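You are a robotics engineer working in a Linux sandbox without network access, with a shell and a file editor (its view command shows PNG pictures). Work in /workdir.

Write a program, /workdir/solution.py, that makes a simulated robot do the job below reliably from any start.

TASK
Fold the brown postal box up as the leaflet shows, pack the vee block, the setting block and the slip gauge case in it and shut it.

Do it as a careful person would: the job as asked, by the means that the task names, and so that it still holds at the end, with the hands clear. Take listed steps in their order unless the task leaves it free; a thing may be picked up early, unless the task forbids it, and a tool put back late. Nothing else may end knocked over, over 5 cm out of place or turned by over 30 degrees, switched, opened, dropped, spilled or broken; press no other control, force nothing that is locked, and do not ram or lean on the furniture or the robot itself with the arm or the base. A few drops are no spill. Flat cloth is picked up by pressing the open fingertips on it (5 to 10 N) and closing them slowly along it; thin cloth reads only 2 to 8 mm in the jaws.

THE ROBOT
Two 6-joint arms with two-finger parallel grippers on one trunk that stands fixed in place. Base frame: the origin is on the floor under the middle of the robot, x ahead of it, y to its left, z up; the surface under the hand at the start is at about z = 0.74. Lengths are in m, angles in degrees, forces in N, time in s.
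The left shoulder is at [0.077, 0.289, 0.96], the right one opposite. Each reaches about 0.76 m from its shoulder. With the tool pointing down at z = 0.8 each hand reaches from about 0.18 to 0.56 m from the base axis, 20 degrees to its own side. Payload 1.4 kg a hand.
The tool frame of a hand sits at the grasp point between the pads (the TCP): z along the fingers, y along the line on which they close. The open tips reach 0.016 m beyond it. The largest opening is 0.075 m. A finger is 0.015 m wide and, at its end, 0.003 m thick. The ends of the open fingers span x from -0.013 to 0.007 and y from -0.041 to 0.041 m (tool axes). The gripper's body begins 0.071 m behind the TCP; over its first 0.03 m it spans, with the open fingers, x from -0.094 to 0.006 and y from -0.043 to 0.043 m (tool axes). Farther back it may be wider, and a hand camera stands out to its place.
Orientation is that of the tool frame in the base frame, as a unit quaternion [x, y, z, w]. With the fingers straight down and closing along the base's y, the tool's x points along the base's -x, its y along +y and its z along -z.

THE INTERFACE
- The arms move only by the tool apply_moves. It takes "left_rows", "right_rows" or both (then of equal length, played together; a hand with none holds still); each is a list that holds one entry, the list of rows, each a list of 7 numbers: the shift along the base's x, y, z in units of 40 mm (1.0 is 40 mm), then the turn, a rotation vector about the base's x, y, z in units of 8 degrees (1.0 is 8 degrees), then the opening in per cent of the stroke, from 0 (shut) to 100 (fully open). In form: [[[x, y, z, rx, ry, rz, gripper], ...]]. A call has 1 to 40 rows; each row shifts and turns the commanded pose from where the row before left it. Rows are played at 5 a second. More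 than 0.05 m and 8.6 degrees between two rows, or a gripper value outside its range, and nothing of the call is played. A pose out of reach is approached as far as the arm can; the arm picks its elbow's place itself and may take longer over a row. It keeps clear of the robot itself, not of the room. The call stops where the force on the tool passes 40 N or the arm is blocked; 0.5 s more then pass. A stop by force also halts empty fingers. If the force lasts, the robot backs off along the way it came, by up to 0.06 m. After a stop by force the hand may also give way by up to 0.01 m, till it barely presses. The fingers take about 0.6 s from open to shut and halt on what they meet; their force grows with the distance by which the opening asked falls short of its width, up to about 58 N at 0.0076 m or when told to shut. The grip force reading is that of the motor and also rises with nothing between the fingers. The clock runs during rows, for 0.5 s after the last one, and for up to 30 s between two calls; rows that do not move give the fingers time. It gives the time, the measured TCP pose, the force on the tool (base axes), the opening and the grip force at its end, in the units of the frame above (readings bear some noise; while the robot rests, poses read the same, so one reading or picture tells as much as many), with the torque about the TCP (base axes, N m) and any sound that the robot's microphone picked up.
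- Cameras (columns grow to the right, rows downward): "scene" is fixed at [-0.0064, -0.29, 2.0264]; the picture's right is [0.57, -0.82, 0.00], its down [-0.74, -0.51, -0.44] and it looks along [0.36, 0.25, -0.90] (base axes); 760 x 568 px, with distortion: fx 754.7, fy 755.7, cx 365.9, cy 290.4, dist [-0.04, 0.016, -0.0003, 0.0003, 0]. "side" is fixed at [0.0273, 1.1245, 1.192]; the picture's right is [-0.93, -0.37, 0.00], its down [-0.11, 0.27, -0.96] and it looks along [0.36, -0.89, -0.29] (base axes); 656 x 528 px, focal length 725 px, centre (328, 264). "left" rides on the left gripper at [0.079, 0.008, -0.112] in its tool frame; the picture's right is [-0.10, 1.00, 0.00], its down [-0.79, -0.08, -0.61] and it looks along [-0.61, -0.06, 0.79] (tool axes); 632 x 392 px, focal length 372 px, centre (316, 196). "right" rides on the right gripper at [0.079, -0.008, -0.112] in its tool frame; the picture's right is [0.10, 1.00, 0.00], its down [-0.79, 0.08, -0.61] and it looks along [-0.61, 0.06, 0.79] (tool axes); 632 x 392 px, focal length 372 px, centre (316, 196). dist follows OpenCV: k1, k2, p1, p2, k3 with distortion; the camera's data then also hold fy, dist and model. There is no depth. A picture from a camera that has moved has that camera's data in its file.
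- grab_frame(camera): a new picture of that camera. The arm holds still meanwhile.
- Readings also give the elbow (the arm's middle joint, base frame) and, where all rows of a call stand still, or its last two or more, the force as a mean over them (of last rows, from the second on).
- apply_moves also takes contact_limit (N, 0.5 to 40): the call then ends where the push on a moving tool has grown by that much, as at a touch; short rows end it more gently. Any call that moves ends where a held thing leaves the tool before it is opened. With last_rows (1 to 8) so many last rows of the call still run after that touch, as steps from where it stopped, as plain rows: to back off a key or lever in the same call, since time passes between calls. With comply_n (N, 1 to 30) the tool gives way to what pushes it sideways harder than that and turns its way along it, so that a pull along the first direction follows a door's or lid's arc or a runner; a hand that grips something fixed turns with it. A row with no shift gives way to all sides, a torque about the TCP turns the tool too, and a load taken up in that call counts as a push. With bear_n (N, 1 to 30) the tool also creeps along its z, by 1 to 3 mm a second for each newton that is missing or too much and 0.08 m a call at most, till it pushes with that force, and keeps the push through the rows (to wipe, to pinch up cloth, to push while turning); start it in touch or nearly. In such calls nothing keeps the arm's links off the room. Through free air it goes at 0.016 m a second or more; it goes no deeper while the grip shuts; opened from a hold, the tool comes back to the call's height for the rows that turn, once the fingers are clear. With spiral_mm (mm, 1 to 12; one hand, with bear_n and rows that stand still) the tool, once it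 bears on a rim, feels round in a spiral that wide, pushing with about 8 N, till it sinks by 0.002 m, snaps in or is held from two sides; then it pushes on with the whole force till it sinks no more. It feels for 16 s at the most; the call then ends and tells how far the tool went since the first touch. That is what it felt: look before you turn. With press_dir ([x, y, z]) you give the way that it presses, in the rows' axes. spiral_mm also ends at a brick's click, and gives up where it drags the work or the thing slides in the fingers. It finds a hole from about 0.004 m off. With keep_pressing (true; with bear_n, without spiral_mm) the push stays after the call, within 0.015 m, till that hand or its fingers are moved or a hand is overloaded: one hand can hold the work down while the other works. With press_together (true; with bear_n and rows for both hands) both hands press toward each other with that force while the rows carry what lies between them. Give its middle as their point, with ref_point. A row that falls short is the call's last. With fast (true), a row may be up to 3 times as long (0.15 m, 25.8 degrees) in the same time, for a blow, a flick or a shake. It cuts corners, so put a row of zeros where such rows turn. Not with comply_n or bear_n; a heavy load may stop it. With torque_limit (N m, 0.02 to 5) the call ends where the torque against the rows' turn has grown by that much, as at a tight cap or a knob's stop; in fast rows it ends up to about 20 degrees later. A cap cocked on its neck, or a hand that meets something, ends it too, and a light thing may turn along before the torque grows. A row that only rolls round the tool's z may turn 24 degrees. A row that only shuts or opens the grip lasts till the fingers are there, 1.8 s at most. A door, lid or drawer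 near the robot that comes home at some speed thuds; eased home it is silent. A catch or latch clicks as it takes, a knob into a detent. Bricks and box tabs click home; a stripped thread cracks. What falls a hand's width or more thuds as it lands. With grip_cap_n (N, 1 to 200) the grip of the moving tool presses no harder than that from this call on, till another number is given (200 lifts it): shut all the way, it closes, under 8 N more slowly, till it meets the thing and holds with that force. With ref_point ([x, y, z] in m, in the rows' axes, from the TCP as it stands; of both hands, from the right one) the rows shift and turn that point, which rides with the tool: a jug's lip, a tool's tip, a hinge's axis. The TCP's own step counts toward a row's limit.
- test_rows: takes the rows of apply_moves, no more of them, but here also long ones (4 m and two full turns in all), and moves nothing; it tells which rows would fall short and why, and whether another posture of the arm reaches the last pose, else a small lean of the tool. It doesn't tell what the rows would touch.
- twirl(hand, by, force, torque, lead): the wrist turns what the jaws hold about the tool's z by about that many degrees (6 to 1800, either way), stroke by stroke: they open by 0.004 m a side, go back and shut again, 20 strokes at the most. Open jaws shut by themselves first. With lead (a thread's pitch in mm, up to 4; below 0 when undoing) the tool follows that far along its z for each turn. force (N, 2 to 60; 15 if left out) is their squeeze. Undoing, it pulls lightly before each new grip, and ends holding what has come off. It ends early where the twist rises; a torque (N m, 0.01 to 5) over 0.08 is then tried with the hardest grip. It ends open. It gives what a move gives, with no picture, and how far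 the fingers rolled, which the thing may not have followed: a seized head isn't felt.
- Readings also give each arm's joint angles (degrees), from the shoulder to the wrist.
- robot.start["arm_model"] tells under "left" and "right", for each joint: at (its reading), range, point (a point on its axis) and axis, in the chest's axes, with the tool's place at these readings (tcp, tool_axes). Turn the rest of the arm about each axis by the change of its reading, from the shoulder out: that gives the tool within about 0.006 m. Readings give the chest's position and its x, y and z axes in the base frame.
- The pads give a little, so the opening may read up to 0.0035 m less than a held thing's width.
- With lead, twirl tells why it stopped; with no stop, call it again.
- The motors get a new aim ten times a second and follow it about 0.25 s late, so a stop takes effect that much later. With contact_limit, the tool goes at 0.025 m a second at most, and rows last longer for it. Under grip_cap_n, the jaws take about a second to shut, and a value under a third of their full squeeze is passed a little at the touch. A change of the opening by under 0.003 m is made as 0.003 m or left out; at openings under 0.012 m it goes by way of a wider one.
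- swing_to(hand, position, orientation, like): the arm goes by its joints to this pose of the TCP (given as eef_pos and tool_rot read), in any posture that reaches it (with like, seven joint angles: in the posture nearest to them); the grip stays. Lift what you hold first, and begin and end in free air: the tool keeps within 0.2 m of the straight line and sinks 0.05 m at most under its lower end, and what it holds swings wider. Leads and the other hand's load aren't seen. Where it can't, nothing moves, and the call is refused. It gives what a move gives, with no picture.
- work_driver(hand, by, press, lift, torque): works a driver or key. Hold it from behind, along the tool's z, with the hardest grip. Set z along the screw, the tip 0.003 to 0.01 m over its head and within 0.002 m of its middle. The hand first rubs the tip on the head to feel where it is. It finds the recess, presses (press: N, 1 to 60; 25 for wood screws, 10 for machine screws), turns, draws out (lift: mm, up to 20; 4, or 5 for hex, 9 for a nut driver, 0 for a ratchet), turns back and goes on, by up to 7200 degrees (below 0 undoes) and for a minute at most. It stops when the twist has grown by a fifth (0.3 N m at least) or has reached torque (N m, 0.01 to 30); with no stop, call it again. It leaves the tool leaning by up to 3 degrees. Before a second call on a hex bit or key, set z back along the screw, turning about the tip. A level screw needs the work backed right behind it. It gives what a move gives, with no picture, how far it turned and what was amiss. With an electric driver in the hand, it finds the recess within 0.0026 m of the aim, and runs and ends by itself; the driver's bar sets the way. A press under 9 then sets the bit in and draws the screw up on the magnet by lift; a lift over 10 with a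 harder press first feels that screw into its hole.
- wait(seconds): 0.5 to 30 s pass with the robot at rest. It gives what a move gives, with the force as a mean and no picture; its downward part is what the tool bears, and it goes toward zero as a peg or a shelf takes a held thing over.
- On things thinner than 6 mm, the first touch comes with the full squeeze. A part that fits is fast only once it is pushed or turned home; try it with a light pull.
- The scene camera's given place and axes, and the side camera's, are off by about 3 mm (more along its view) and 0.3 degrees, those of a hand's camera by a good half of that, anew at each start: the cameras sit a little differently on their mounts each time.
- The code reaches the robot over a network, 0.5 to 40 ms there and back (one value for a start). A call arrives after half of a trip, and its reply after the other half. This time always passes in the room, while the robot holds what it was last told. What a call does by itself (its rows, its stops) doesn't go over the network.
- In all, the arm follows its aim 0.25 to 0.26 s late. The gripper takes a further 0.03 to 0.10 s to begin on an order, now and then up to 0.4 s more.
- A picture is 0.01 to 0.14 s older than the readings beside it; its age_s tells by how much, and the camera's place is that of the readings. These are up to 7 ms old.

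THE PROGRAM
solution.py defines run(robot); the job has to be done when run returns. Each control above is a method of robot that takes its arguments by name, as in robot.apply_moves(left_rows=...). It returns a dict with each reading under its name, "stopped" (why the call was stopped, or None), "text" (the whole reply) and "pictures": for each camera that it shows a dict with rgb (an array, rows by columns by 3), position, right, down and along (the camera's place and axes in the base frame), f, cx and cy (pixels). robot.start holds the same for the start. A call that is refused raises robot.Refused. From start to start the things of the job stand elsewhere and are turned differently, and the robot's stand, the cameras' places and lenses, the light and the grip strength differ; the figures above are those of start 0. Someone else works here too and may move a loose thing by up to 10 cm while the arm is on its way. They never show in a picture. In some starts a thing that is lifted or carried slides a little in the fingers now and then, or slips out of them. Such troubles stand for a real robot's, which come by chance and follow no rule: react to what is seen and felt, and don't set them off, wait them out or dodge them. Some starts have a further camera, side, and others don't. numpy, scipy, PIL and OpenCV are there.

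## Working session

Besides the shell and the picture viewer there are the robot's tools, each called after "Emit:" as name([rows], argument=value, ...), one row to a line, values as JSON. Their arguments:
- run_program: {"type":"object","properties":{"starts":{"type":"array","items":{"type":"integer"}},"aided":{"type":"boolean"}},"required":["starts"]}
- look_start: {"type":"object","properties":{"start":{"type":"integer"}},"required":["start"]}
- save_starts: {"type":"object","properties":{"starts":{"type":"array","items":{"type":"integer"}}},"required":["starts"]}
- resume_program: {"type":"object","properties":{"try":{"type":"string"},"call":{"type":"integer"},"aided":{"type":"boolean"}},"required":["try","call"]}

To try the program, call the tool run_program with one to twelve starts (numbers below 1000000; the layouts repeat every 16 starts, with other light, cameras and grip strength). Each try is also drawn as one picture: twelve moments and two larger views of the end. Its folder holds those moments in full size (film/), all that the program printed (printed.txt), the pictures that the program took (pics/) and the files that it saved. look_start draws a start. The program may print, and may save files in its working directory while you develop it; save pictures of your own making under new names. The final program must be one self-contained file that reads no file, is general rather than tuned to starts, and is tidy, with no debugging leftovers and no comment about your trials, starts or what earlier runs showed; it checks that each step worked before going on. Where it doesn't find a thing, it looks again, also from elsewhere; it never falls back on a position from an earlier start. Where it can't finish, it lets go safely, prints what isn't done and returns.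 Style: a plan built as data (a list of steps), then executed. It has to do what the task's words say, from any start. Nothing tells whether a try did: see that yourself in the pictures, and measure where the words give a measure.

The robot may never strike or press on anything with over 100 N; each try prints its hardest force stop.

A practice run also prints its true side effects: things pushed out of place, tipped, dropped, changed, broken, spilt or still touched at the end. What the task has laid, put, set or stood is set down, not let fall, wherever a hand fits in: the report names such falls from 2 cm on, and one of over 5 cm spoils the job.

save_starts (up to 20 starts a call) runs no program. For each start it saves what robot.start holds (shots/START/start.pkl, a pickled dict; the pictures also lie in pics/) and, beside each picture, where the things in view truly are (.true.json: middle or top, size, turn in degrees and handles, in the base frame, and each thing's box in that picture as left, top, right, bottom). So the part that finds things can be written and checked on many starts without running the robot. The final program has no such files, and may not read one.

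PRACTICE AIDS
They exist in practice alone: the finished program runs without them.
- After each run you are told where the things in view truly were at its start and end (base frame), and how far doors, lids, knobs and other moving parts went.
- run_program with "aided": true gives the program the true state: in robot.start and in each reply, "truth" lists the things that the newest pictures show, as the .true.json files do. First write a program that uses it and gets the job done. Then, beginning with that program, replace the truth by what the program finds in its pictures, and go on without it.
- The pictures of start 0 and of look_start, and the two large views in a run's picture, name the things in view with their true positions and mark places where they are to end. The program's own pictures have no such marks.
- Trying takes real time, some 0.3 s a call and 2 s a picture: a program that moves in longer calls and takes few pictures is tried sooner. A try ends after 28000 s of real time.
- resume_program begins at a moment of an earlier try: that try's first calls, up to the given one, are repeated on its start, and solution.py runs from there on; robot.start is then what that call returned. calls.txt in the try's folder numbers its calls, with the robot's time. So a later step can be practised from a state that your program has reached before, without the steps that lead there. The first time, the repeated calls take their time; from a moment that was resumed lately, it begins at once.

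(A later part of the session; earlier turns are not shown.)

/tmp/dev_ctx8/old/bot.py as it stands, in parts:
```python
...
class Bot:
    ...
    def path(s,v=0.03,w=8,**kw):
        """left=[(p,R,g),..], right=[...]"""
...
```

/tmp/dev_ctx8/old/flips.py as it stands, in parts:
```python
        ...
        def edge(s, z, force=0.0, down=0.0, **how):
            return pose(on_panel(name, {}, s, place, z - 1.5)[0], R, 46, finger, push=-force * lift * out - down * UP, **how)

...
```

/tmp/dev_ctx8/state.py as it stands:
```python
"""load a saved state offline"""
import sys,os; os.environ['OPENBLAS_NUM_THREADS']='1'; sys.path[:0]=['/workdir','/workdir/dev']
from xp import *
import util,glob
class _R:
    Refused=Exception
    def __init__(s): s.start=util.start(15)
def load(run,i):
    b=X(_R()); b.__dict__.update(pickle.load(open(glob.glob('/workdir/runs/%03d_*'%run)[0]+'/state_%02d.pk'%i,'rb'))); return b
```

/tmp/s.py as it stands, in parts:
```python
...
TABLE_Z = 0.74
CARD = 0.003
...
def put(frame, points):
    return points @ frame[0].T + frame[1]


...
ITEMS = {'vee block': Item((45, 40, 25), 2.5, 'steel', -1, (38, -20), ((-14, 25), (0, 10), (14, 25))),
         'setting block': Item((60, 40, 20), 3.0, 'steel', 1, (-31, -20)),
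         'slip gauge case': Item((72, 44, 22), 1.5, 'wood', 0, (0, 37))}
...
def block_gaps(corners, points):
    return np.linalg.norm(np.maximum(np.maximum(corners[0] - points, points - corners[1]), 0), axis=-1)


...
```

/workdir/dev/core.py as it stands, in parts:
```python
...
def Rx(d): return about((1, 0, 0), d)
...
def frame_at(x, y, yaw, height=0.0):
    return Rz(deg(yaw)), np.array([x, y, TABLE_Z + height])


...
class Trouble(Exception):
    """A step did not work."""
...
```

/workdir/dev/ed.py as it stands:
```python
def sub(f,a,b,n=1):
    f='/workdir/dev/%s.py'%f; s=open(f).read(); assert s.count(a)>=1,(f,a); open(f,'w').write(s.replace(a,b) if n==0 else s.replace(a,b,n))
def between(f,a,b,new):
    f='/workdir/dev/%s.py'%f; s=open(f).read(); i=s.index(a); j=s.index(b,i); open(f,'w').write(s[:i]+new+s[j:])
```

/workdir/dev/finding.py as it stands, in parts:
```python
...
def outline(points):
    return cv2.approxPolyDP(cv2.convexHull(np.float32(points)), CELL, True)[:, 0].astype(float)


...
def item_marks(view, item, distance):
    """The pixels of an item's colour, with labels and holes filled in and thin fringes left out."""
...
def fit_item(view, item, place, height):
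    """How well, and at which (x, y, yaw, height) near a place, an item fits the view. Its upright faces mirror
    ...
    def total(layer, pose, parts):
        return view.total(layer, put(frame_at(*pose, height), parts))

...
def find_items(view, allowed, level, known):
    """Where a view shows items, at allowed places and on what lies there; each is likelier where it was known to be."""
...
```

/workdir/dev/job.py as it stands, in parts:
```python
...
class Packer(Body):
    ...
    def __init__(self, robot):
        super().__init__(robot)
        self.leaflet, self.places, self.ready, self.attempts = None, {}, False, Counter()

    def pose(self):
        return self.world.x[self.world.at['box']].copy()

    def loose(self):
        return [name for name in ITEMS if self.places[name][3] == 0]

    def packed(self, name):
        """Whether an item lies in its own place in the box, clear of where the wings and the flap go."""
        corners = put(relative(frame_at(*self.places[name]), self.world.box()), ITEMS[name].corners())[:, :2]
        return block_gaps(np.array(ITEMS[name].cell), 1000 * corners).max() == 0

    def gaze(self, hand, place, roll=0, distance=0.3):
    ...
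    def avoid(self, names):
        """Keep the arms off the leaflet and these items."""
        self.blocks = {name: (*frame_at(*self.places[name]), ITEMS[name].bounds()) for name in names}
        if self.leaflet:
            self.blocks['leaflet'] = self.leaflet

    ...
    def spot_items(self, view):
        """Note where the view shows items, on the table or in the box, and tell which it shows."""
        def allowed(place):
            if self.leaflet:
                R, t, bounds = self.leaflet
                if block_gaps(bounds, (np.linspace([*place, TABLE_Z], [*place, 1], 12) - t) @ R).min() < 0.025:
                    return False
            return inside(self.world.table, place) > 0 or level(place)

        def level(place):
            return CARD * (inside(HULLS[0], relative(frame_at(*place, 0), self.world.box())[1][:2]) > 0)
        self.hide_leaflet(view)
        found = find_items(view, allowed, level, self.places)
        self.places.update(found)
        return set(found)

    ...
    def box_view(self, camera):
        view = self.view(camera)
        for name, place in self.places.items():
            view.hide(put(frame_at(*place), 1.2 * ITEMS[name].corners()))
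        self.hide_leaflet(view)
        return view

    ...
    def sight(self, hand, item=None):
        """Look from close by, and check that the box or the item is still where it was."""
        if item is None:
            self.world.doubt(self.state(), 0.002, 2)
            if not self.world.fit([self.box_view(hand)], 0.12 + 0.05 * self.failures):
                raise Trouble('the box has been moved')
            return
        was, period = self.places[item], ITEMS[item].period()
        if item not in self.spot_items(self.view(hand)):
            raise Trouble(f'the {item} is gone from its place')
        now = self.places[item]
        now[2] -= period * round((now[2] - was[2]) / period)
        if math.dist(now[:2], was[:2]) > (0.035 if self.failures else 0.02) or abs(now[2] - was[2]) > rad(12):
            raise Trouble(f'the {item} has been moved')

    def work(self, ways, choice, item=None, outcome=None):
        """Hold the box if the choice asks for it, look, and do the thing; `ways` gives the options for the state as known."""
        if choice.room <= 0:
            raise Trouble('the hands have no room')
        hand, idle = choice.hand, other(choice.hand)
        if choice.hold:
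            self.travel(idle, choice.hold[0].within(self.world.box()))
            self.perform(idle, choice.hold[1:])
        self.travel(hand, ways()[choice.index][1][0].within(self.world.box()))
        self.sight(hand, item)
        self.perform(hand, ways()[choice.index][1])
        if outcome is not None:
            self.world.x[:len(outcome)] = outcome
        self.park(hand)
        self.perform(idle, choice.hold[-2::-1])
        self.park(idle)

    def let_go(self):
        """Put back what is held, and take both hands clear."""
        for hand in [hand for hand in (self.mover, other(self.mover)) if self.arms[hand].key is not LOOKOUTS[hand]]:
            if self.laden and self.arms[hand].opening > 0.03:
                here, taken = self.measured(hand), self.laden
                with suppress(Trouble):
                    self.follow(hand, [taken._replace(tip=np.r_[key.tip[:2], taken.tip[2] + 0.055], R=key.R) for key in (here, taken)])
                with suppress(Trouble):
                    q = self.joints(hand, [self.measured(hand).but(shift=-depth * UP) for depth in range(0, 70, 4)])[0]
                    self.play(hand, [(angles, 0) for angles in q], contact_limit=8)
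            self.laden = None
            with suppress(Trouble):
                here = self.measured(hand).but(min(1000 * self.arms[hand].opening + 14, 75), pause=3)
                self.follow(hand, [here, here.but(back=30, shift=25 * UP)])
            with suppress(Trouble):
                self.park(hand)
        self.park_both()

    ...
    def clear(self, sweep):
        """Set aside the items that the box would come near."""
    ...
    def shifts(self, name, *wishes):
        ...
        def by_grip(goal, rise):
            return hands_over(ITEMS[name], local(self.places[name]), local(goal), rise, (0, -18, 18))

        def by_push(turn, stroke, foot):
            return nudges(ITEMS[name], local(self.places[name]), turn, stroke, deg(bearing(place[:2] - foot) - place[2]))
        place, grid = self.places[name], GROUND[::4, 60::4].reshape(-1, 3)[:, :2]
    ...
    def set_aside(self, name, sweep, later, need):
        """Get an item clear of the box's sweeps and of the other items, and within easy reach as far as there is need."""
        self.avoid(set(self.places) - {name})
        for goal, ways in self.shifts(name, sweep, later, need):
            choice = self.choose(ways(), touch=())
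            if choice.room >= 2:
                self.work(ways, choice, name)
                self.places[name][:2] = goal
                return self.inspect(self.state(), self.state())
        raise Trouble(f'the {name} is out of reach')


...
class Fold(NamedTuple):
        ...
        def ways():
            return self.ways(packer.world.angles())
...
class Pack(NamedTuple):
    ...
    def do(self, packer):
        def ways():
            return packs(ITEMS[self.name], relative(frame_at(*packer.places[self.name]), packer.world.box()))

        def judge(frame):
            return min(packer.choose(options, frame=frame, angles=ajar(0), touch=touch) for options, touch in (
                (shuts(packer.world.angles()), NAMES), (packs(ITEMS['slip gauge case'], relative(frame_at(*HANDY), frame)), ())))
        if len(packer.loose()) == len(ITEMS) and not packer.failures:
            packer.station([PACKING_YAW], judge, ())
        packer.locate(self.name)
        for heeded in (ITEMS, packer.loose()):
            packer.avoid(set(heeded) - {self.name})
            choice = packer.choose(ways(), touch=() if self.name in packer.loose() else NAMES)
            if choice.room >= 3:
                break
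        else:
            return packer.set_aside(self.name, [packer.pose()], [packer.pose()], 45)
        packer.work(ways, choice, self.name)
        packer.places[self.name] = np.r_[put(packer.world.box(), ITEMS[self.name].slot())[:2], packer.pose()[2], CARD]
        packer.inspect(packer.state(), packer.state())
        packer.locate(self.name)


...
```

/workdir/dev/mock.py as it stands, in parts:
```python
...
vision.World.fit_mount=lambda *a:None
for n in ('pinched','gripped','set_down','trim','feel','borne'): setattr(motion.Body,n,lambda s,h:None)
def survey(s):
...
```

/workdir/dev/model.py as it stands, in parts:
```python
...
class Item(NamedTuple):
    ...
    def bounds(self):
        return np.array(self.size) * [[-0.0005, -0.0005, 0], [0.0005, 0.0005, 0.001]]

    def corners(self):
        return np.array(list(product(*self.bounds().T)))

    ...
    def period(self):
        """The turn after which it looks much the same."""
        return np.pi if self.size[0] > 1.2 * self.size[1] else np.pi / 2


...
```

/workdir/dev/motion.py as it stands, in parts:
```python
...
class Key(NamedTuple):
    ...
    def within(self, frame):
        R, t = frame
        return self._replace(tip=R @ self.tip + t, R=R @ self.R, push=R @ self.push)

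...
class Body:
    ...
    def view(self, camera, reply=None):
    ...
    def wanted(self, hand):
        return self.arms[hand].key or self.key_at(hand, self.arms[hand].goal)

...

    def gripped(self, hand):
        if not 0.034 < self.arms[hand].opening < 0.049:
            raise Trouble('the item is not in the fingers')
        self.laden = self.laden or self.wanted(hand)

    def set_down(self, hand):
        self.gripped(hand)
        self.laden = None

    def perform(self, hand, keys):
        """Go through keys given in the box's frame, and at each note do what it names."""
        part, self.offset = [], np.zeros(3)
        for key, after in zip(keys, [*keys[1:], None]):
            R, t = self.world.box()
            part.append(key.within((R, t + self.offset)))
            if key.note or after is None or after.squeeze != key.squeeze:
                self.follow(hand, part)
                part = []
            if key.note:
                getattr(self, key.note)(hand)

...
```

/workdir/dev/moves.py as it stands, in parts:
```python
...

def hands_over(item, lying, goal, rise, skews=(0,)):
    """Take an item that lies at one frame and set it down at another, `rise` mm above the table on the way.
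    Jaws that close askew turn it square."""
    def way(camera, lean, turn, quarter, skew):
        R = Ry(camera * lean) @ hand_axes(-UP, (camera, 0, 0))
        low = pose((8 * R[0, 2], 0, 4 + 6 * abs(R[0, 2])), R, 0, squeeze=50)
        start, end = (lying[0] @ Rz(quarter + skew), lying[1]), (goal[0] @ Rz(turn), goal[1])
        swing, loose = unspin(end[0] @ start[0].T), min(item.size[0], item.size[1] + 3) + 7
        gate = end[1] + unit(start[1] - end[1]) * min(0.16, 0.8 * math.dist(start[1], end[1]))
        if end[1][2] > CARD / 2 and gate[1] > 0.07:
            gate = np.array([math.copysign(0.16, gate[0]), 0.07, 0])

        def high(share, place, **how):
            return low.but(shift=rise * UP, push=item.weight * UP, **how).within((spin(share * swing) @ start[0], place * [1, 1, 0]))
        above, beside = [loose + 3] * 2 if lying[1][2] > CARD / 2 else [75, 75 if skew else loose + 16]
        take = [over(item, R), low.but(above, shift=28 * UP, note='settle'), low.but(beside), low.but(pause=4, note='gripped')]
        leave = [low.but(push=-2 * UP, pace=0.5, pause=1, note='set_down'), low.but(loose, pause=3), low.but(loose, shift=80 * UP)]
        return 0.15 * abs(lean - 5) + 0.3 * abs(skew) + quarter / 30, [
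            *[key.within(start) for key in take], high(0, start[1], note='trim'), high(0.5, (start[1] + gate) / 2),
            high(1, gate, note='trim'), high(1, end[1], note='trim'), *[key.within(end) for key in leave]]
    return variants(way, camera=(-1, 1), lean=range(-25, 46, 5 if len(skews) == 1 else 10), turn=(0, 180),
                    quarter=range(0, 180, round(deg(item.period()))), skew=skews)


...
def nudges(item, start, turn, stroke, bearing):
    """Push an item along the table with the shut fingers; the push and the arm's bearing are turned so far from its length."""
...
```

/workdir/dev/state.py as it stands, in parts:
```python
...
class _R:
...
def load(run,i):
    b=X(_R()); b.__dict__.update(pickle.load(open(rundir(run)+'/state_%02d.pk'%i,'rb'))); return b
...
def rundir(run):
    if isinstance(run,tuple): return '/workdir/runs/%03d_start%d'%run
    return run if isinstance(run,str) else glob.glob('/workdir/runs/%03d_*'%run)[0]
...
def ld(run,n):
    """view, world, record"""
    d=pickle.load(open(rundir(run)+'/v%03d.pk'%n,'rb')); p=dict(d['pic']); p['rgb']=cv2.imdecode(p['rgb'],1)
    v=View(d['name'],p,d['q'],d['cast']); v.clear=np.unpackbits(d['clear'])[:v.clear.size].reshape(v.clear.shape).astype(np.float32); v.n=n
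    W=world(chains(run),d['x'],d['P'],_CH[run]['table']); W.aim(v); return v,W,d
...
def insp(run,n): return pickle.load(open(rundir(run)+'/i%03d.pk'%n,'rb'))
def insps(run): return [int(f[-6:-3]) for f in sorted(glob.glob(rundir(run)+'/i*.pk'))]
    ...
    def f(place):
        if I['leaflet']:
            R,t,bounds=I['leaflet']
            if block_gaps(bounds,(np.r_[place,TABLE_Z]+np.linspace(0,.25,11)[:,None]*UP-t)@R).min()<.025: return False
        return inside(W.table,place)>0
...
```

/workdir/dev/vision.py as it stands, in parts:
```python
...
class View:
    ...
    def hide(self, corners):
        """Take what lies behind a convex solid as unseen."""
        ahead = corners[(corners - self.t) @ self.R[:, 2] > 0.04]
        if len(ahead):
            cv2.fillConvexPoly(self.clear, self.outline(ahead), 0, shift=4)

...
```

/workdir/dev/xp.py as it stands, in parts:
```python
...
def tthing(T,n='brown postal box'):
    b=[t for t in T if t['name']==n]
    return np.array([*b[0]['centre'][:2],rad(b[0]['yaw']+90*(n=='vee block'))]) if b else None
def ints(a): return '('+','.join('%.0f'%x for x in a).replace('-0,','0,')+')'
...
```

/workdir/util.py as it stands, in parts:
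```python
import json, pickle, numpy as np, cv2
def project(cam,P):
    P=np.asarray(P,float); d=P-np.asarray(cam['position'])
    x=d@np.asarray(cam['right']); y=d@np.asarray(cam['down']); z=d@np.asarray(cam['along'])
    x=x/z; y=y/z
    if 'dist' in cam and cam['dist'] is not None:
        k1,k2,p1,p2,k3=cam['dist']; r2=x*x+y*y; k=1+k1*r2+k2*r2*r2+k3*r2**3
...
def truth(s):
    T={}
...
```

```bash
cd /workdir && for d in runs/170_*; do echo "== $d"; grep -A4 -E "shifts.by_push" $d/log.txt | grep -E "shifts.by_push|^ +\([0-9]+,[0-9]+\) " | sed 's/room [0-9]* merit [0-9]* //; s/shifts.by_push//; s/ ([0-9]*,[0-9-]*,[0-9-]*)$/&/' | paste - - | tr -s ' \t' ' ' | cut -c1-120; grep -B2 STOP $d/log.txt | cut -c1-130; done; echo; sed -n '/^30 /,$p' runs/170_start154/log.txt | head -30 | cut -c1-170
```

```text
== runs/170_start114
 left slip gauge case #97 (413,74,24) (150,110) (729,-2,97) -> (670,-94,86)
 right slip gauge case #55 (464,73,-13) (105,110) (675,-96,85) -> (558,-117,86)
  Pack.do.ways right vee block room 14 merit 107 #107 (463,72,-13)
  TEXT stopped in row 8 (right hand): the held thing left the tool; the commanded pose is now the measured one
    STOP r rows 12  (239,-221,53) -> (198,-166,67) cmd (195,-158,74) F0 (-2,0,-6) F (0,0,0) q (19,56,61,32,102,22) g0
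== runs/170_start130
 left slip gauge case #77 (414,69,25) (150,110) (730,-5,99) -> (672,-94,85)
 right slip gauge case #75 (436,66,-13) (105,110) (678,-95,85) -> (559,-117,85)
== runs/170_start132
 left slip gauge case #97 (414,107,24) (180,70) (731,-18,68) -> (691,-82,65)
 right slip gauge case #35 (455,71,-14) (90,70) (689,-80,64) -> (623,-47,66)
== runs/170_start133
 left slip gauge case #13 (413,106,25) (270,110) (688,31,-38) -> (610,-59,-41)
25 turn the wing- in  t=942.9 call=437 real=1033
  Fold.do.ways left room 5 merit 99 #83 (414,109,25)
    STOP r rows 9  (-30,-3,53) -> (-36,-8,3) cmd (-51,-24,-28) F0 (-9,-3,0) F (0,1,0) q (46,65,56,62,91,110) g0
== runs/170_start138
 left vee block #77 (403,70,16) (195,110) (738,31,54) -> (691,-66,244)
 right vee block #51 (407,92,22) (75,110) (695,-61,64) -> (611,9,239)
4 crease the side-  t=189.3 call=96 real=204
  Fold.do.ways left room 16 merit 116 #14 (404,151,-55)
    STOP l rows 82  (-71,-1,9) -> (-43,1,8) cmd (-58,5,-17) F0 (0,1,-3) F (5,3,4) q (19,46,93,52,98,57) g27
--
  Fold.do.ways right room 18 merit 105 #18 (382,172,-55)
  TEXT right hand out of reach, approached as far as the arm can: row 14 (row 14: the arm would meet the other arm; short by 0.013
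    STOP r rows 27  (101,-83,3) -> (96,-30,50) cmd (86,-29,23) F0 (0,-6,1) F (3,-9,3) q (56,53,64,45,95,-68) g60
lift the front ear+: the right hand fell short
  TEXT right hand out of reach, approached as far as the arm can: row 5 (row 5: the arm would meet the other arm; short by 0.027 m
    STOP r rows 9  (96,-30,50) -> (96,-28,51) cmd (97,-30,50) F0 (3,-9,3) F (1,-6,3) q (56,53,64,45,95,-68) g74
== runs/170_start143
 right setting block #91 (462,67,-13) (90,110) (709,-281,60) -> (627,-224,24)
== runs/170_start154
 left vee block #77 (415,107,26) (195,110) (736,26,54) -> (692,-66,245)
 right vee block #129 (464,71,-13) (60,110) (695,-60,66) -> (628,27,245)
  Pack.do.ways right setting block room 16 merit 114 #16 (463,70,-13)
  TEXT stopped in row 2 (right hand): the held thing left the tool; the commanded pose is now the measured one
    STOP r rows 2  (119,-221,51) -> (125,-217,57) cmd (130,-214,69) F0 (1,0,-6) F (1,0,0) q (16,45,77,32,92,3) g0
== runs/170_start52
 left slip gauge case #97 (413,109,25) (180,35) (730,-17,68) -> (706,-44,63)
 left slip gauge case #117 (413,109,25) left slip gauge case #97 (413,108,25)
 left slip gauge case #97 (413,109,25) (195,35) (718,-42,64) -> (701,-69,64)
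 left slip gauge case #117 (407,130,25) (195,35) (713,-64,64) -> (699,-91,70)
 right slip gauge case #35 (407,130,25) (195,110) (699,-90,67) -> (686,-207,70)
 right slip gauge case #69 (408,131,25) (90,110) (684,-207,70) -> (577,-169,70)
22 bring the slip gauge case within reach  t=675.5 call=287 real=822
  shifts.by_push left slip gauge case room 8 merit 100 #117 (413,109,25)
    STOP l rows 17 fast (22,298,219) -> (145,-203,38) cmd (147,-224,56) F0 (5,-2,1) F (3,-5,-2) q (28,58,90,-28,98,85) g75

30 pack the vee block  t=1053.0 call=453 real=1199
  move_box.by_grip left room 31 merit 116 #14 (407,128,27)
    => i160 box(3,2,1) peak 6
  shifts.by_push right vee block room 12 merit 106 #129 (464,71,-13)
    sight v164 corr (0,5,2)
     (60,110) (695,-60,66) -> (628,27,245)
    => i166 box(0,0,-0) peak 11
30 pack the vee block  t=1097.8 call=474 real=1244
  Pack.do.ways left vee block room 9 merit 101 #115 (464,71,-13)
    => i171 box(0,-1,-0) peak 12
    lies at (38,-20,92) v174
31 pack the setting block  t=1129.9 call=496 real=1276
  Pack.do.ways right setting block room 16 merit 114 #16 (463,70,-13)
  TEXT stopped in row 2 (right hand): the held thing left the tool; the commanded pose is now the measured one
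    STOP r rows 2  (119,-221,51) -> (125,-217,57) cmd (130,-214,69) F0 (1,0,-6) F (1,0,0) q (16,45,77,32,92,3) g0
pack the setting block: stopped in row 2 (right hand): the held thing left the tool; the commanded pose is now the measured one
    => i177 box(0,1,-0) peak 8
31 pack the setting block  t=1155.7 call=515 real=1298
  Pack.do.ways right setting block room 15 merit 111 #16 (463,71,-13)
    sight v182 corr (13,-3,7)
pack the setting block: the item is not in the fingers
    => i183 box(-1,0,0) peak 8
31 pack the setting block  t=1179.3 call=531 real=1320
  Pack.do.ways right setting block room 16 merit 113 #20 (462,71,-13)
    sight v188 corr (3,-1,7)
pack the setting block: the item is not in the fingers
    => i189 box(1,0,0) peak 9
31 pack the setting block  t=1203.6 call=547 real=1341
  Pack.do.ways right setting block room 15 merit 113 #16 (463,71,-13)
    sight v194 corr (-3,5,9)
```

```bash
cd /workdir && grep -l "^[a-z].*left the tool" runs/1[2-7]*/log.txt runs/1[2-7]*/printed.txt 2>/dev/null | while read f; do echo $f $(grep -h "^[a-z].*left the tool" $f | cut -d: -f1 | tr '\n' ';'); done; python3 - <<'E'
import pickle,cv2,numpy as np
ims=[]
for n in (176,177,179,181,182,188):
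    d=pickle.load(open(f'runs/170_start154/v{n:03d}.pk','rb')); im=cv2.imdecode(d['pic']['rgb'],1)[...,::-1]
    t=[t for t in d['truth'] if t['name']=='setting block'][0]; print(n,d['name'],d['t'],t['centre'],t['yaw'])
    if d['name']=='scene': im=im[60:300,330:717]
    ims.append(cv2.resize((255*(im/255.)**.7).astype(np.uint8),(520,322)))
cv2.imwrite('v/a.png',np.vstack([np.hstack(ims[:3]),np.hstack(ims[3:])]))
E
```

```text
runs/129_start12/log.txt pack the setting block;
runs/170_start114/log.txt pack the vee block;
runs/170_start154/log.txt pack the setting block;
runs/164_start101/printed.txt pack the setting block;
176 right 1135.6 [0.525, -0.174, 0.75] 15.0
177 scene 1155.7 [0.528, -0.178, 0.76] 30.0
179 right 1155.7 [0.528, -0.178, 0.76] 30.0
181 right 1160.5 [0.528, -0.178, 0.76] 30.0
182 right 1165.9 [0.528, -0.178, 0.76] 30.0
188 right 1190.1 [0.531, -0.184, 0.76] 30.0
```

View /workdir/v/a.png

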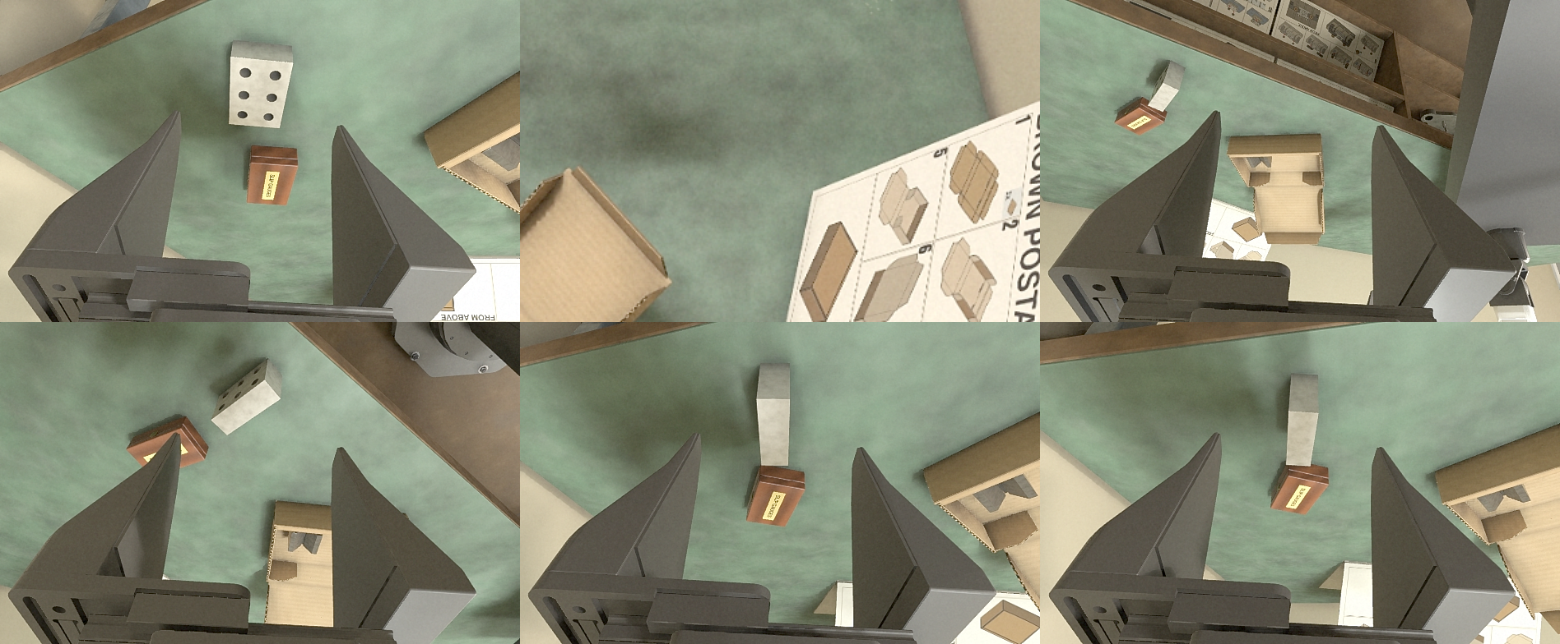

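```bash
cd /workdir && sed -n 36,72p dev/model.py; grep -n "^def \|^class " dev/finding.py; sed -n '/^class ItemFit\|^def item_/,$p' dev/finding.py | head -120
```

```text
TRAY = dict.fromkeys(('front', 'top', 'inner', 'side-', 'side+', 'front ear-', 'front ear+'), 90)


class Item(NamedTuple):
    """A thing to pack: its size (mm), weight (N), colour, how light it is, its share of the box and its groove (mm)."""
    size: tuple
    weight: float
    colour: str
    shade: int
    cell: tuple
    groove: tuple = ()

    def bounds(self):
        return np.array(self.size) * [[-0.0005, -0.0005, 0], [0.0005, 0.0005, 0.001]]

    def corners(self):
        return np.array(list(product(*self.bounds().T)))

    def slot(self):
        return np.r_[np.mean(self.cell, 0) / 1000, CARD]

    def faces(self):
        """The corners of its upper faces."""
        x, y, z = np.array(self.size) / [2, 2, 1]
        ridge = [(-y, z), *self.groove, (y, z)]
        return np.array([[(end, *point) for point in pair for end in (-x, x)] for pair in zip(ridge, ridge[1:])]) / 1000

    def period(self):
        """The turn after which it looks much the same."""
        return np.pi if self.size[0] > 1.2 * self.size[1] else np.pi / 2


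ITEMS = {'vee block': Item((45, 40, 25), 2.5, 'steel', -1, ((7, -55), (72, 12)), ((-14, 25), (0, 10), (14, 25))),
         'setting block': Item((60, 40, 20), 3.0, 'steel', 1, ((-72, -55), (11, 12))),
         'slip gauge case': Item((72, 44, 22), 1.5, 'wood', 0, ((-72, 9), (72, 72)))}
LEAFLET = np.array([[-0.21, 0, -0.02], [0.21, 0.3, 0]])
LEAFLET_LEAN = 60
8:def from_above(views, layer):
20:def matches(ground, pattern):
31:def outline(points):
35:def find_table(views):
43:def find_blank(views, table):
51:def leaflet_block(x, y, yaw):
55:def find_leaflet(views, table):
71:def item_marks(view, item, distance):
81:def fit_item(view, item, place, height):
107:def find_items(view, allowed, level, known):
129:class Likeness:
166:def measure_box(views, table, before, after, lost):
def item_marks(view, item, distance):
    """The pixels of an item's colour, with labels and holes filled in and thin fringes left out."""
    def disc(width):
        return cv2.getStructuringElement(cv2.MORPH_ELLIPSE, (max(5, int(width * view.f[0] / distance) | 1),) * 2)
    marks = view.colours[item.colour].astype(np.float32)
    if item.colour == 'wood':
        marks = cv2.dilate(cv2.morphologyEx(marks, cv2.MORPH_CLOSE, disc(0.024)), disc(0)) * (1 - view.table)
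    return cv2.morphologyEx(marks, cv2.MORPH_OPEN, disc(0.007))


def fit_item(view, item, place, height):
    """How well, and at which (x, y, yaw, height) near a place, an item fits the view. Its upright faces mirror
    their surroundings, so they need only be dark."""
    marks, faces = item_marks(view, item, math.dist(view.t, [*place, TABLE_Z])) * view.clear, item.faces()
    solids = np.concatenate([faces, faces * [1, 1, 0]], 1)

    def total(layer, pose, parts):
        return view.total(layer, put(frame_at(*pose, height), parts))

    def mean(layer, weight, pose, parts):
        return total(layer * weight, pose, parts) / (total(weight, pose, parts) + 1)
    ground = view.card if height else view.table
    darker = np.log(mean(np.exp(3 * view.light), ground * view.clear, [*place, 0], solids * [3, 3, 1]) + 1) / 3 - view.light
    dark = view.clear * ramp(darker, 0.3, 0.6) * (0.55 - 0.3 * view.table * (item.colour == 'wood'))
    above, beside = 2 * marks - view.clear, 2 * np.maximum(marks, dark) - view.clear
    _, pose = max((climb(lambda pose: total(above, pose, faces) + total(beside, pose, solids), [*place, yaw], [0.006, 0.006, 0.2])
                   for yaw in rad([0, 45, 90, 135])), key=lambda top: top[0])
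    hulls = item.corners()[None], item.corners()[None] * [1.6, 1.6, 1]
    inner, outer = (np.array([cv2.contourArea(view.outline(put(frame_at(*pose, height), hull[0]))) / 256,
                              total(view.clear, pose, hull), total(marks, pose, hull)]) for hull in hulls)
    seen, (_, around, spill) = inner[1] / (inner[0] + 1), (outer - inner) / (outer[0] - inner[0] + 1)
    shade = item.shade * (-0.1 - mean(darker, marks, pose, faces))
    doubt = 0.8 * spill / (around + 0.05) + 0.3 * max(-shade, 0) + max(0.8 - seen, 0) + 0.4 * max(0.7 - around, 0)
    return mean(marks, view.clear, pose, faces) - doubt, np.r_[pose, height]


def find_items(view, allowed, level, known):
    """Where a view shows items, at allowed places and on what lies there; each is likelier where it was known to be."""
    found = {}
    while True:
        fits = []
        for name in set(ITEMS) - set(found):
            item = ITEMS[name]
            marks = item_marks(view, item, 1.4 * (view.t[2] - TABLE_Z))
            _, _, stats, middles = cv2.connectedComponentsWithStats(np.uint8(marks * view.clear > 0.5))
            for place, size in zip(view.on_table(middles, 0.018)[1:], stats[1:, cv2.CC_STAT_AREA]):
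                usual = cv2.contourArea(view.outline(put(frame_at(*place, 0), item.corners()))) / 256
                steep = math.dist(view.t[:2], place) < max(0.3, 1.3 * (view.t[2] - TABLE_Z))
                if 0.25 * usual < size < 3 * usual and steep and allowed(place):
                    fit, pose = fit_item(view, item, place, level(place))
                    fits.append((fit + 0.15 * (name in known and math.dist(pose[:2], known[name][:2]) < 0.025), name, pose))
        fit, name, pose = max(fits, key=lambda entry: entry[0], default=(0, None, None))
        if fit < 0.68:
            return found
        found[name] = pose
        view.hide(put(frame_at(*pose), ITEMS[name].corners()))


class Likeness:
    """How well a state of the box explains a view: card within its outline, and each panel evenly lit."""

    def __init__(self, view, table):
        step = max(2, round(view.f[0] / (view.t[2] - TABLE_Z) / 600))
        near = cv2.dilate(np.uint8(view.card * view.clear > 0.5), np.ones((16 * step,) * 2)) * view.clear
        pixels = np.argwhere(near[::step, ::step])[:, ::-1] * step
        pixels = np.minimum(pixels + np.random.default_rng(0).integers(step, size=pixels.shape), view.size - 1)
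        pixels = np.vstack([view.size // 2, pixels])
        self.view, at = view, tuple(pixels.T[::-1])
        self.card, self.light = view.card[at], view.light[at]
        self.evidence = (self.card - view.table[at]) * (inside(table, view.on_table(pixels)) > 0.005)
        keep = (np.abs(self.evidence) > 0.2) | (np.arange(len(pixels)) == 0)
        self.card, self.light, self.evidence = self.card[keep], self.light[keep], self.evidence[keep]
        self.pixels, self.rays = np.float32(np.c_[pixels, np.ones(len(pixels))][keep].T), np.float32(view.rays(pixels[keep]).T)
        self.nearness = lru_cache(200)(self.nearness)

    def nearness(self, slab):
        """Which pixels a panel covers, and one over its distance there."""
        corners = np.frombuffer(slab).reshape(-1, 3)
        hull = np.insert(self.view.outline(corners)[:, 0] / 16, 2, 1, 1)
        covered = np.flatnonzero((np.float32(np.cross(hull, np.roll(hull, -1, 0))) @ self.pixels).min(0) > 0)
        normal, depths = corners[1] - corners[0], (corners - self.view.t) @ self.view.R[:, 2]
        slant = normal / (normal @ (corners.mean(0) - self.view.t) + 1e-15)
        return covered, np.clip(slant @ self.rays[:, covered], 1 / depths.max(), 1 / depths.min())

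    def __call__(self, panels):
        nearest, which = np.zeros(len(self.card)), np.zeros(len(self.card), int)
        for i, corners in enumerate(panels, 1):
            covered, near = self.nearness(corners.tobytes())
            ahead = near > nearest[covered]
            nearest[covered[ahead]], which[covered[ahead]] = near[ahead], i
        level = np.bincount(which, self.card * self.light) / (np.bincount(which, self.card) + 1e-9)
        uneven = 0.8 * ramp(np.abs(self.light - level[which]), 0.12, 0.4)
        return (self.evidence - self.card * uneven) @ (which > 0)


def measure_box(views, table, before, after, lost):
    """The box's (x, y, yaw, creases) that best explain the views, after work that was to take it from one state to another."""
    likenesses, changed = [Likeness(view, table) for view in views], after != before
    changed[:3] = False

    def score(state):
        state = settled(state)
        panels = slabs(state[:3], dict(zip(CREASES, deg(state[3:]))))
        surprise = np.sqrt(np.abs(deg(state - after))[3:] / 5 + 0.2) @ np.where(changed, 1, 4)[3:]
        sunk = max(TABLE_Z - 0.002 - min(corners[:, 2].min() for corners in panels), 0)
        overbent = np.maximum(np.abs(deg(state[3:]) - 27) - 77, 0).sum()
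        turned = np.interp(deg(abs(state[2] - after[2])), [0, 120, 140], [0, 6, 300])
        return sum(likeness(panels) for likeness in likenesses) - 10 * (surprise + overbent + turned) - 30000 * sunk

    def polish(state, free, halvings):
        free = np.flatnonzero(free)
        state = state.copy()

        def part(values):
            state[free] = values
            return score(state)
        top, state[free] = climb(part, state[free], np.r_[0.008, 0.008, 0.06, [0.2] * len(CREASES)][free], halvings)
        return top, state

    def best(states, free, halvings):
```

```bash
cd /workdir; cat dev/evitems.py | head -30; sed -n '/^class View/,/    def rays/p' dev/vision.py | head -40
```

```text
import sys; sys.path.insert(0,'/workdir/dev')
from state import *
cv2.setNumThreads(1)
def one(a):
    run,n=a; v,W,d=ld(run,n); I=insp(run,insps(run)[0]); o=[]
    if n<12: return o
    for solid in [block_corners(*I['leaflet'])]*bool(I['leaflet']): v.hide(solid)
    T={k:tthing(d['truth'],k) for k in ITEMS}; names=[k for k in ITEMS ]
    F=found(v,W,I)
    for k in names:
        if T[k] is None: continue
        c=put(frame_at(*T[k]),ITEMS[k].corners()); area=cv2.contourArea(v.outline(c))/256+1
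        vis=v.total(v.clear,[c])/area if ((c-v.t)@v.R[:,2]>.05).all() else 0
        e=math.dist(F[k][1][:2]-W.x[:2]+tthing(d['truth'])[:2],T[k][:2]) if k in F else -1
        y=deg(wrap((F[k][1][2]-T[k][2])*2*np.pi/ITEMS[k].period()))*ITEMS[k].period()/2/np.pi if k in F else 0
        o.append((run,n,v.name,k,vis,math.dist(c[0],v.t),e,y,F[k][0] if k in F else 0))
    return o
if __name__=='__main__':
    from multiprocessing import get_context
    runs=eval(sys.argv[1])
    def views(r):
        skip={k for n in insps(r) for k in insp(r,n)['views'][1:]}
        return [n for n in (int(f[-6:-3]) for f in sorted(glob.glob(rundir(r)+'/v*.pk'))) if n not in skip]
    with get_context('fork').Pool(2) as p: R=sum(p.map(one,[(r,n) for r in runs for n in views(r)],4),[])
    for r in runs:
        for cam in (1,0):
            for k in ITEMS:
                S=[x for x in R if x[0]==r and (x[2]=='scene')==cam and x[3]==k]; V=[x for x in S if x[4]>.9 and (cam or x[5]<.45)]
                miss=[x[1] for x in V if x[6]<0]; wrong=['%d:%.2f'%(x[1],x[8]) for x in S if x[6]>.012]; yaw=[x[1] for x in V if abs(x[7])>10 and x[6]<.025]
                if miss or wrong or yaw: print(r,['hand','scene'][cam],k,len(V),'miss',len(miss),miss[:5],'wrong',len(wrong),wrong[:5],'yaw',len(yaw),yaw[:4],"fit %.2f"%min([x[8] for x in V if x[6]>0]+[1]))
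class View:
    """One picture with its lens, its colours measured against the table's green, and where it was taken from."""

    def __init__(self, name, picture, q=None, cast=None):
        self.name, self.q = name, q
        self.rgb = picture['rgb']
        self.R = orthonormal(np.array([picture['right'], picture['down'], picture['along']]).T)
        self.t = np.array(picture['position'], float)
        self.given = (self.R, self.t)
        self.f = np.array([picture['f'], picture.get('fy', picture['f'])])
        self.c = np.array([picture['cx'], picture['cy']])
        self.dist = np.array(picture['dist'], float) if picture.get('dist') is not None else np.zeros(5)
        self.size = np.array(self.rgb.shape[1::-1])
        sharp = cv2.GaussianBlur(self.rgb.astype(np.float32), (0, 0), 0.7) + 4
        soft = cv2.GaussianBlur(self.rgb.astype(np.float32), (0, 0), 1.1) + 4
        self.red = sharp[..., 0]
        self.light = np.log(sharp.mean(-1))
        warm, yellow = np.log(soft[..., 0] / soft[..., 1]), np.log(soft[..., 1] / soft[..., 2])
        self.cast = self.table_colour(warm, yellow, soft[..., 1] > 35, cast)
        self.warm, self.yellow = warm - self.cast[0], yellow - self.cast[1]
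        self.card = ramp(self.warm, 0.22, 0.3) * ramp(self.warm, 0.58, 0.52) * ramp(self.yellow, -0.02, 0.04)
        self.table = ramp(self.warm, 0.13, 0.07) * ramp(self.yellow, -0.14, -0.09)
        self.colours = {'steel': ramp(self.warm, 0.08, 0.12) * ramp(self.warm, 0.31, 0.27),
                        'wood': ramp(self.warm, 0.27, 0.31) * ramp(self.warm - 0.75 * self.yellow, 0.325, 0.37)}
        self.clear = np.ones(self.warm.shape, np.float32)

    @staticmethod
    def table_colour(warm, yellow, lit, earlier):
        green = lit & (yellow - 1.6 * warm > 0.3) & (warm < 0.02)
        if earlier is not None and green.sum() < 3000:
            return earlier
        if green.sum() < 200:
            return np.array([-0.15, 0.2])
        return np.array([np.median(warm[green]), np.median(yellow[green])])

    def project(self, points):
        d = (np.asarray(points) - self.t) @ self.R
        depth = np.maximum(d[..., 2], 1e-3)
        x, y = d[..., 0] / depth, d[..., 1] / depth
        k1, k2, p1, p2, k3 = self.dist
```

```bash
cd /workdir/dev && grep -n "def found" -A14 state.py | head -30; python3 - <<'E'
from ed import *
sub('model','''        return np.pi if self.size[0] > 1.2 * self.size[1] else np.pi / 2
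''','''        return np.pi if self.size[0] > 1.2 * self.size[1] else np.pi / 2

    def tipped(self):
        """Its shape when it stands on its long edge."""
        return self._replace(size=(self.size[0], self.size[2], self.size[1]), groove=())

    def on_edge(self):
        return self.size[2] > self.size[1]

    def span(self):
        """The least and the most that jaws read when they hold it."""
        return (0.012, 0.03) if self.on_edge() else (0.034, 0.049)
''')
between('finding',"def find_items(","            marks = item_marks(view, item, 1.4",'''def find_items(view, shapes, allowed, level, known):
    """Where a view shows items, at allowed places and on what lies there, and in which of their possible shapes.
    Each is likelier where it was known to be, and in its first shape."""
    found = {}
    while True:
        fits = []
        for name, item in [(name, item) for name in shapes if name not in found for item in shapes[name]]:
''')
between('finding',"                    fits.append((fit + 0.15","\n\nclass Likeness",'''                    fit += 0.15 * (name in known and math.dist(pose[:2], known[name][:2]) < 0.025)
                    fits.append((fit - 0.08 * (item != shapes[name][0]), name, pose, item))
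        fit, name, pose, item = max(fits, key=lambda entry: entry[0], default=(0, None, None, None))
        if fit < 0.68:
            return found
        found[name] = pose, item
        view.hide(put(frame_at(*pose), item.corners()))
''')
E
cat > evtip.py <<'E'
"""fit of flat and on-edge shapes at the true place: evtip.py RUN FIRSTVIEW [names]"""
import sys; sys.path.insert(0,'/workdir/dev')
from state import *
cv2.setNumThreads(1)
def one(a):
    run,n=a; v,W,d=ld(run,n); o=[]
    for k in ITEMS:
        t=[t for t in d['truth'] if t['name']==k]
        if not t or (len(sys.argv)>3 and k[:3] not in sys.argv[3]): continue
        t=t[0]; c=np.array(t['centre']); h=CARD*(math.dist(c[:2],W.x[:2])<.07); up=c[2]-h>.757
        P=put(frame_at(*tthing([t],k),h),ITEMS[k].corners())
        if not ((P-v.t)@v.R[:,2]>.05).all() or v.total(v.clear,[P])<.8*(cv2.contourArea(v.outline(P))/256+1) or math.dist(v.t[:2],c[:2])>max(.3,1.3*(v.t[2]-TABLE_Z)): continue
        F=[fit_item(v,it,c[:2],h) for it in (ITEMS[k],ITEMS[k].tipped())]; D=math.dist(v.t,c)
        o.append(((k[:3],'UP' if up else 'flat','box' if h else '','scene' if D>1 else 'far' if D>.29 else 'near'),n,F[0][0],F[1][0]))
    return o
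if __name__=='__main__':
    from multiprocessing import get_context
    def views(r):
        skip={k for n in insps(r) for k in insp(r,n)['views']}
        return [n for n in (int(f[-6:-3]) for f in sorted(glob.glob(rundir(r)+'/v*.pk'))) if n not in skip and n>=int(sys.argv[2])]
    with get_context('fork').Pool(2) as p: R=sum(p.map(one,[(r,n) for r in eval(sys.argv[1]) for n in views(r)],4),[])
    for key in sorted({r[0] for r in R}):
        A=np.array([r[2:] for r in R if r[0]==key]); q=lambda x:ints(np.percentile(100*x,[0,20,50,80,100]))
        print(*key,len(A),'right shape',q(A[:,int(key[1]=='UP')]),'flat-edge',q(A[:,0]-A[:,1]))
E
grep -n "def rundir" -A3 state.py; cd ..; python3 dev/evtip.py "['170_start154','170_start114','170_start130','170_start133','170_start143','170_start52']" 12
```

```text
45:def found(v,W,I,known={}):
46-    c=v.clear.copy(); F=find_items(v,allowed(W,I),lambda p:CARD*(inside(HULLS[0],relative(frame_at(*p,0),W.box())[1][:2])>0),known); v.clear=c
47-    return {k:(fit_item(v,ITEMS[k],p[:2],p[3])[0],p) for k,p in F.items()}
11:def rundir(run):
12-    if isinstance(run,tuple): return '/workdir/runs/%03d_start%d'%run
13-    return run if isinstance(run,str) else glob.glob('/workdir/runs/%03d_*'%run)[0]
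14-_CH={}
```

```bash
cd /workdir && python3 dev/evtip.py "[(170,s) for s in (154,114,130,133,143,52)]" 12
```

```text
set UP  far 13 right shape (67,68,69,71,73) flat-edge (-45,-17,-7,-5,-4)
set UP  near 16 right shape (95,96,96,97,98) flat-edge (-44,-42,-38,-32,-4)
set flat  far 46 right shape (74,76,95,96,99) flat-edge (7,12,15,23,41)
set flat  near 26 right shape (85,93,98,98,99) flat-edge (1,7,13,15,21)
set flat  scene 40 right shape (95,97,98,98,99) flat-edge (14,15,16,21,23)
set flat box near 2 right shape (92,93,95,97,98) flat-edge (15,16,18,20,21)
set flat box scene 25 right shape (95,96,96,97,97) flat-edge (14,15,18,20,21)
sli flat  far 67 right shape (88,94,96,98,100) flat-edge (7,12,20,24,28)
sli flat  near 19 right shape (90,94,97,99,99) flat-edge (9,11,15,22,44)
sli flat  scene 74 right shape (88,93,96,97,97) flat-edge (11,14,15,16,23)
sli flat box near 1 right shape (99,99,99,99,99) flat-edge (10,10,10,10,10)
sli flat box scene 5 right shape (90,92,93,93,95) flat-edge (13,16,17,18,18)
vee flat  far 34 right shape (93,94,95,95,99) flat-edge (4,18,20,21,25)
vee flat  near 18 right shape (84,96,98,99,99) flat-edge (1,10,13,19,23)
vee flat  scene 28 right shape (90,96,96,97,98) flat-edge (2,5,6,7,20)
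vee flat box far 19 right shape (62,89,89,90,96) flat-edge (5,10,11,12,17)
vee flat box near 3 right shape (73,76,81,86,89) flat-edge (-4,0,6,28,43)
vee flat box scene 39 right shape (91,93,94,95,96) flat-edge (3,4,6,9,11)
```

```bash
cd /workdir/dev && grep -n "^def Rx\|^Rx\|Rx," core.py; python3 - <<'E'
from ed import *
sub('finding',"fit - 0.08 * (item != shapes[name][0])","fit - 0.06 * (item != shapes[name][0])")
between('motion',"    def gripped(self, hand):","    def perform(","")
sub('moves','''def hands_over(item, lying, goal, rise, skews=(0,)):
''','''def landing(item):
    """The frame in which an item is let go so that it lies flat at the origin: one on edge is tipped past its balance."""
    if not item.on_edge():
        return np.eye(3), np.zeros(3)
    return Rx(-48), -(item.size[2] * np.eye(3) + item.size[1] * Rx(-48))[:, 1] / 2000


def hands_over(item, lying, goal, rise, skews=(0,)):
''')
sub('moves',"low = pose((8 * R[0, 2], 0, 4 + 6 * abs(R[0, 2])), R, 0, squeeze=50)",
 "low = pose((8 * R[0, 2], 0, item.size[2] - 15 if item.on_edge() else 4 + 6 * abs(R[0, 2])), R, 0, squeeze=50)")
sub('moves',"high(1, end[1], note='trim'), *[key.within(end) for key in leave]]","high(1, end[1], note='trim'), *[key.within(landing(item)).within(end) for key in leave]]")
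sub('job','''        self.leaflet, self.places, self.ready, self.attempts = None, {}, False, Counter()
''','''        self.leaflet, self.places, self.ready, self.attempts = None, {}, False, Counter()
        self.shapes, self.handled = {name: [item] for name, item in ITEMS.items()}, None

    def item(self, name):
        """An item in the shape that it most likely shows: flat, or on edge after a fall."""
        return self.shapes[name][0]
''')
sub('job','''        return block_gaps(np.array(ITEMS[name].cell), 1000 * corners).max() == 0
''','''        return block_gaps(np.array(ITEMS[name].cell), 1000 * corners).max() == 0 and not self.item(name).on_edge()
''')
sub('job',"Whether an item lies in its own","Whether an item lies flat in its own")
sub('job',"(*frame_at(*self.places[name]), ITEMS[name].bounds())","(*frame_at(*self.places[name]), self.item(name).bounds())")
sub('job','''        found = find_items(view, allowed, level, self.places)
        self.places.update(found)
''','''        found = find_items(view, self.shapes, allowed, level, self.places)
        for name, (self.places[name], item) in found.items():
            self.shapes[name].sort(key=lambda shape: shape != item)
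''')
sub('job',"        for name, (self.places[name], item) in found.items():\n","        for name, (place, item) in found.items():\n            self.places[name] = place\n")
sub('job',"1.2 * ITEMS[name].corners()","1.2 * self.item(name).corners()")
between('job',"        was, period = self.places[item], ITEMS[item].period()","        if math.dist(now[:2], was[:2]) >",'''        was, shape = self.places[item], self.item(item)
        if item not in self.spot_items(self.view(hand)):
            raise Trouble(f'the {item} is gone from its place')
        if self.item(item) != shape:
            raise Trouble(f'the {item} lies on another face')
        now = self.places[item]
        now[2] -= shape.period() * round((now[2] - was[2]) / shape.period())
''')
sub('job','''    def work(self, ways, choice,''','''    def gripped(self, hand):
        least, most = self.item(self.handled).span()
        if not least < self.arms[hand].opening < most:
            raise Trouble(f'the {self.handled} is not in the fingers')
        self.laden = self.laden or self.wanted(hand)

    def set_down(self, hand):
        self.gripped(hand)
        self.laden, self.shapes[self.handled] = None, [ITEMS[self.handled]]

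    def work(self, ways, choice,''')
sub('job','''        self.perform(hand, ways()[choice.index][1])
        if outcome''','''        self.handled = item
        self.perform(hand, ways()[choice.index][1])
        self.handled = None
        if outcome''')
sub('job',"if self.laden and self.arms[hand].opening > 0.03:","if self.laden and self.arms[hand].opening > 0.012:")
sub('job','''        """Put back what is held, and take both hands clear."""
''','''        """Put back what is held, and take both hands clear. An item that was being handled may have tipped."""
        if name := self.handled:
            self.shapes[name], self.handled = [ITEMS[name], ITEMS[name].tipped()], None
''')
sub('job',"return hands_over(ITEMS[name], local","return hands_over(self.item(name), local")
sub('job',"return nudges(ITEMS[name], local","return nudges(self.item(name), local")
sub('job',"            if choice.room >= 3:\n                break","            if choice.room >= 3 and not packer.item(self.name).on_edge():\n                break")
sub('job','"""Get an item clear of the box','"""Lay an item flat, clear of the box')
sub('mock',"setattr(motion.Body,n,","setattr(job.Packer,n,")
sub('state',"F=find_items(v,allowed","F=find_items(v,{k:[i] for k,i in ITEMS.items()},allowed")
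sub('state',"for k,p in F.items()","for k,(p,_) in F.items()")
E
awk 'length>140{print FILENAME": "FNR}' job.py moves.py finding.py model.py; grep -n "^31 " ../runs/170_start154/log.txt | head -2; cd ..; dev/sol.sh "resume=('170_start154',31)"
```

```text
41:def Rx(d): return about((1, 0, 0), d)
122:31 pack the setting block  t=1129.9 call=496 real=1276
128:31 pack the setting block  t=1155.7 call=515 real=1298
```

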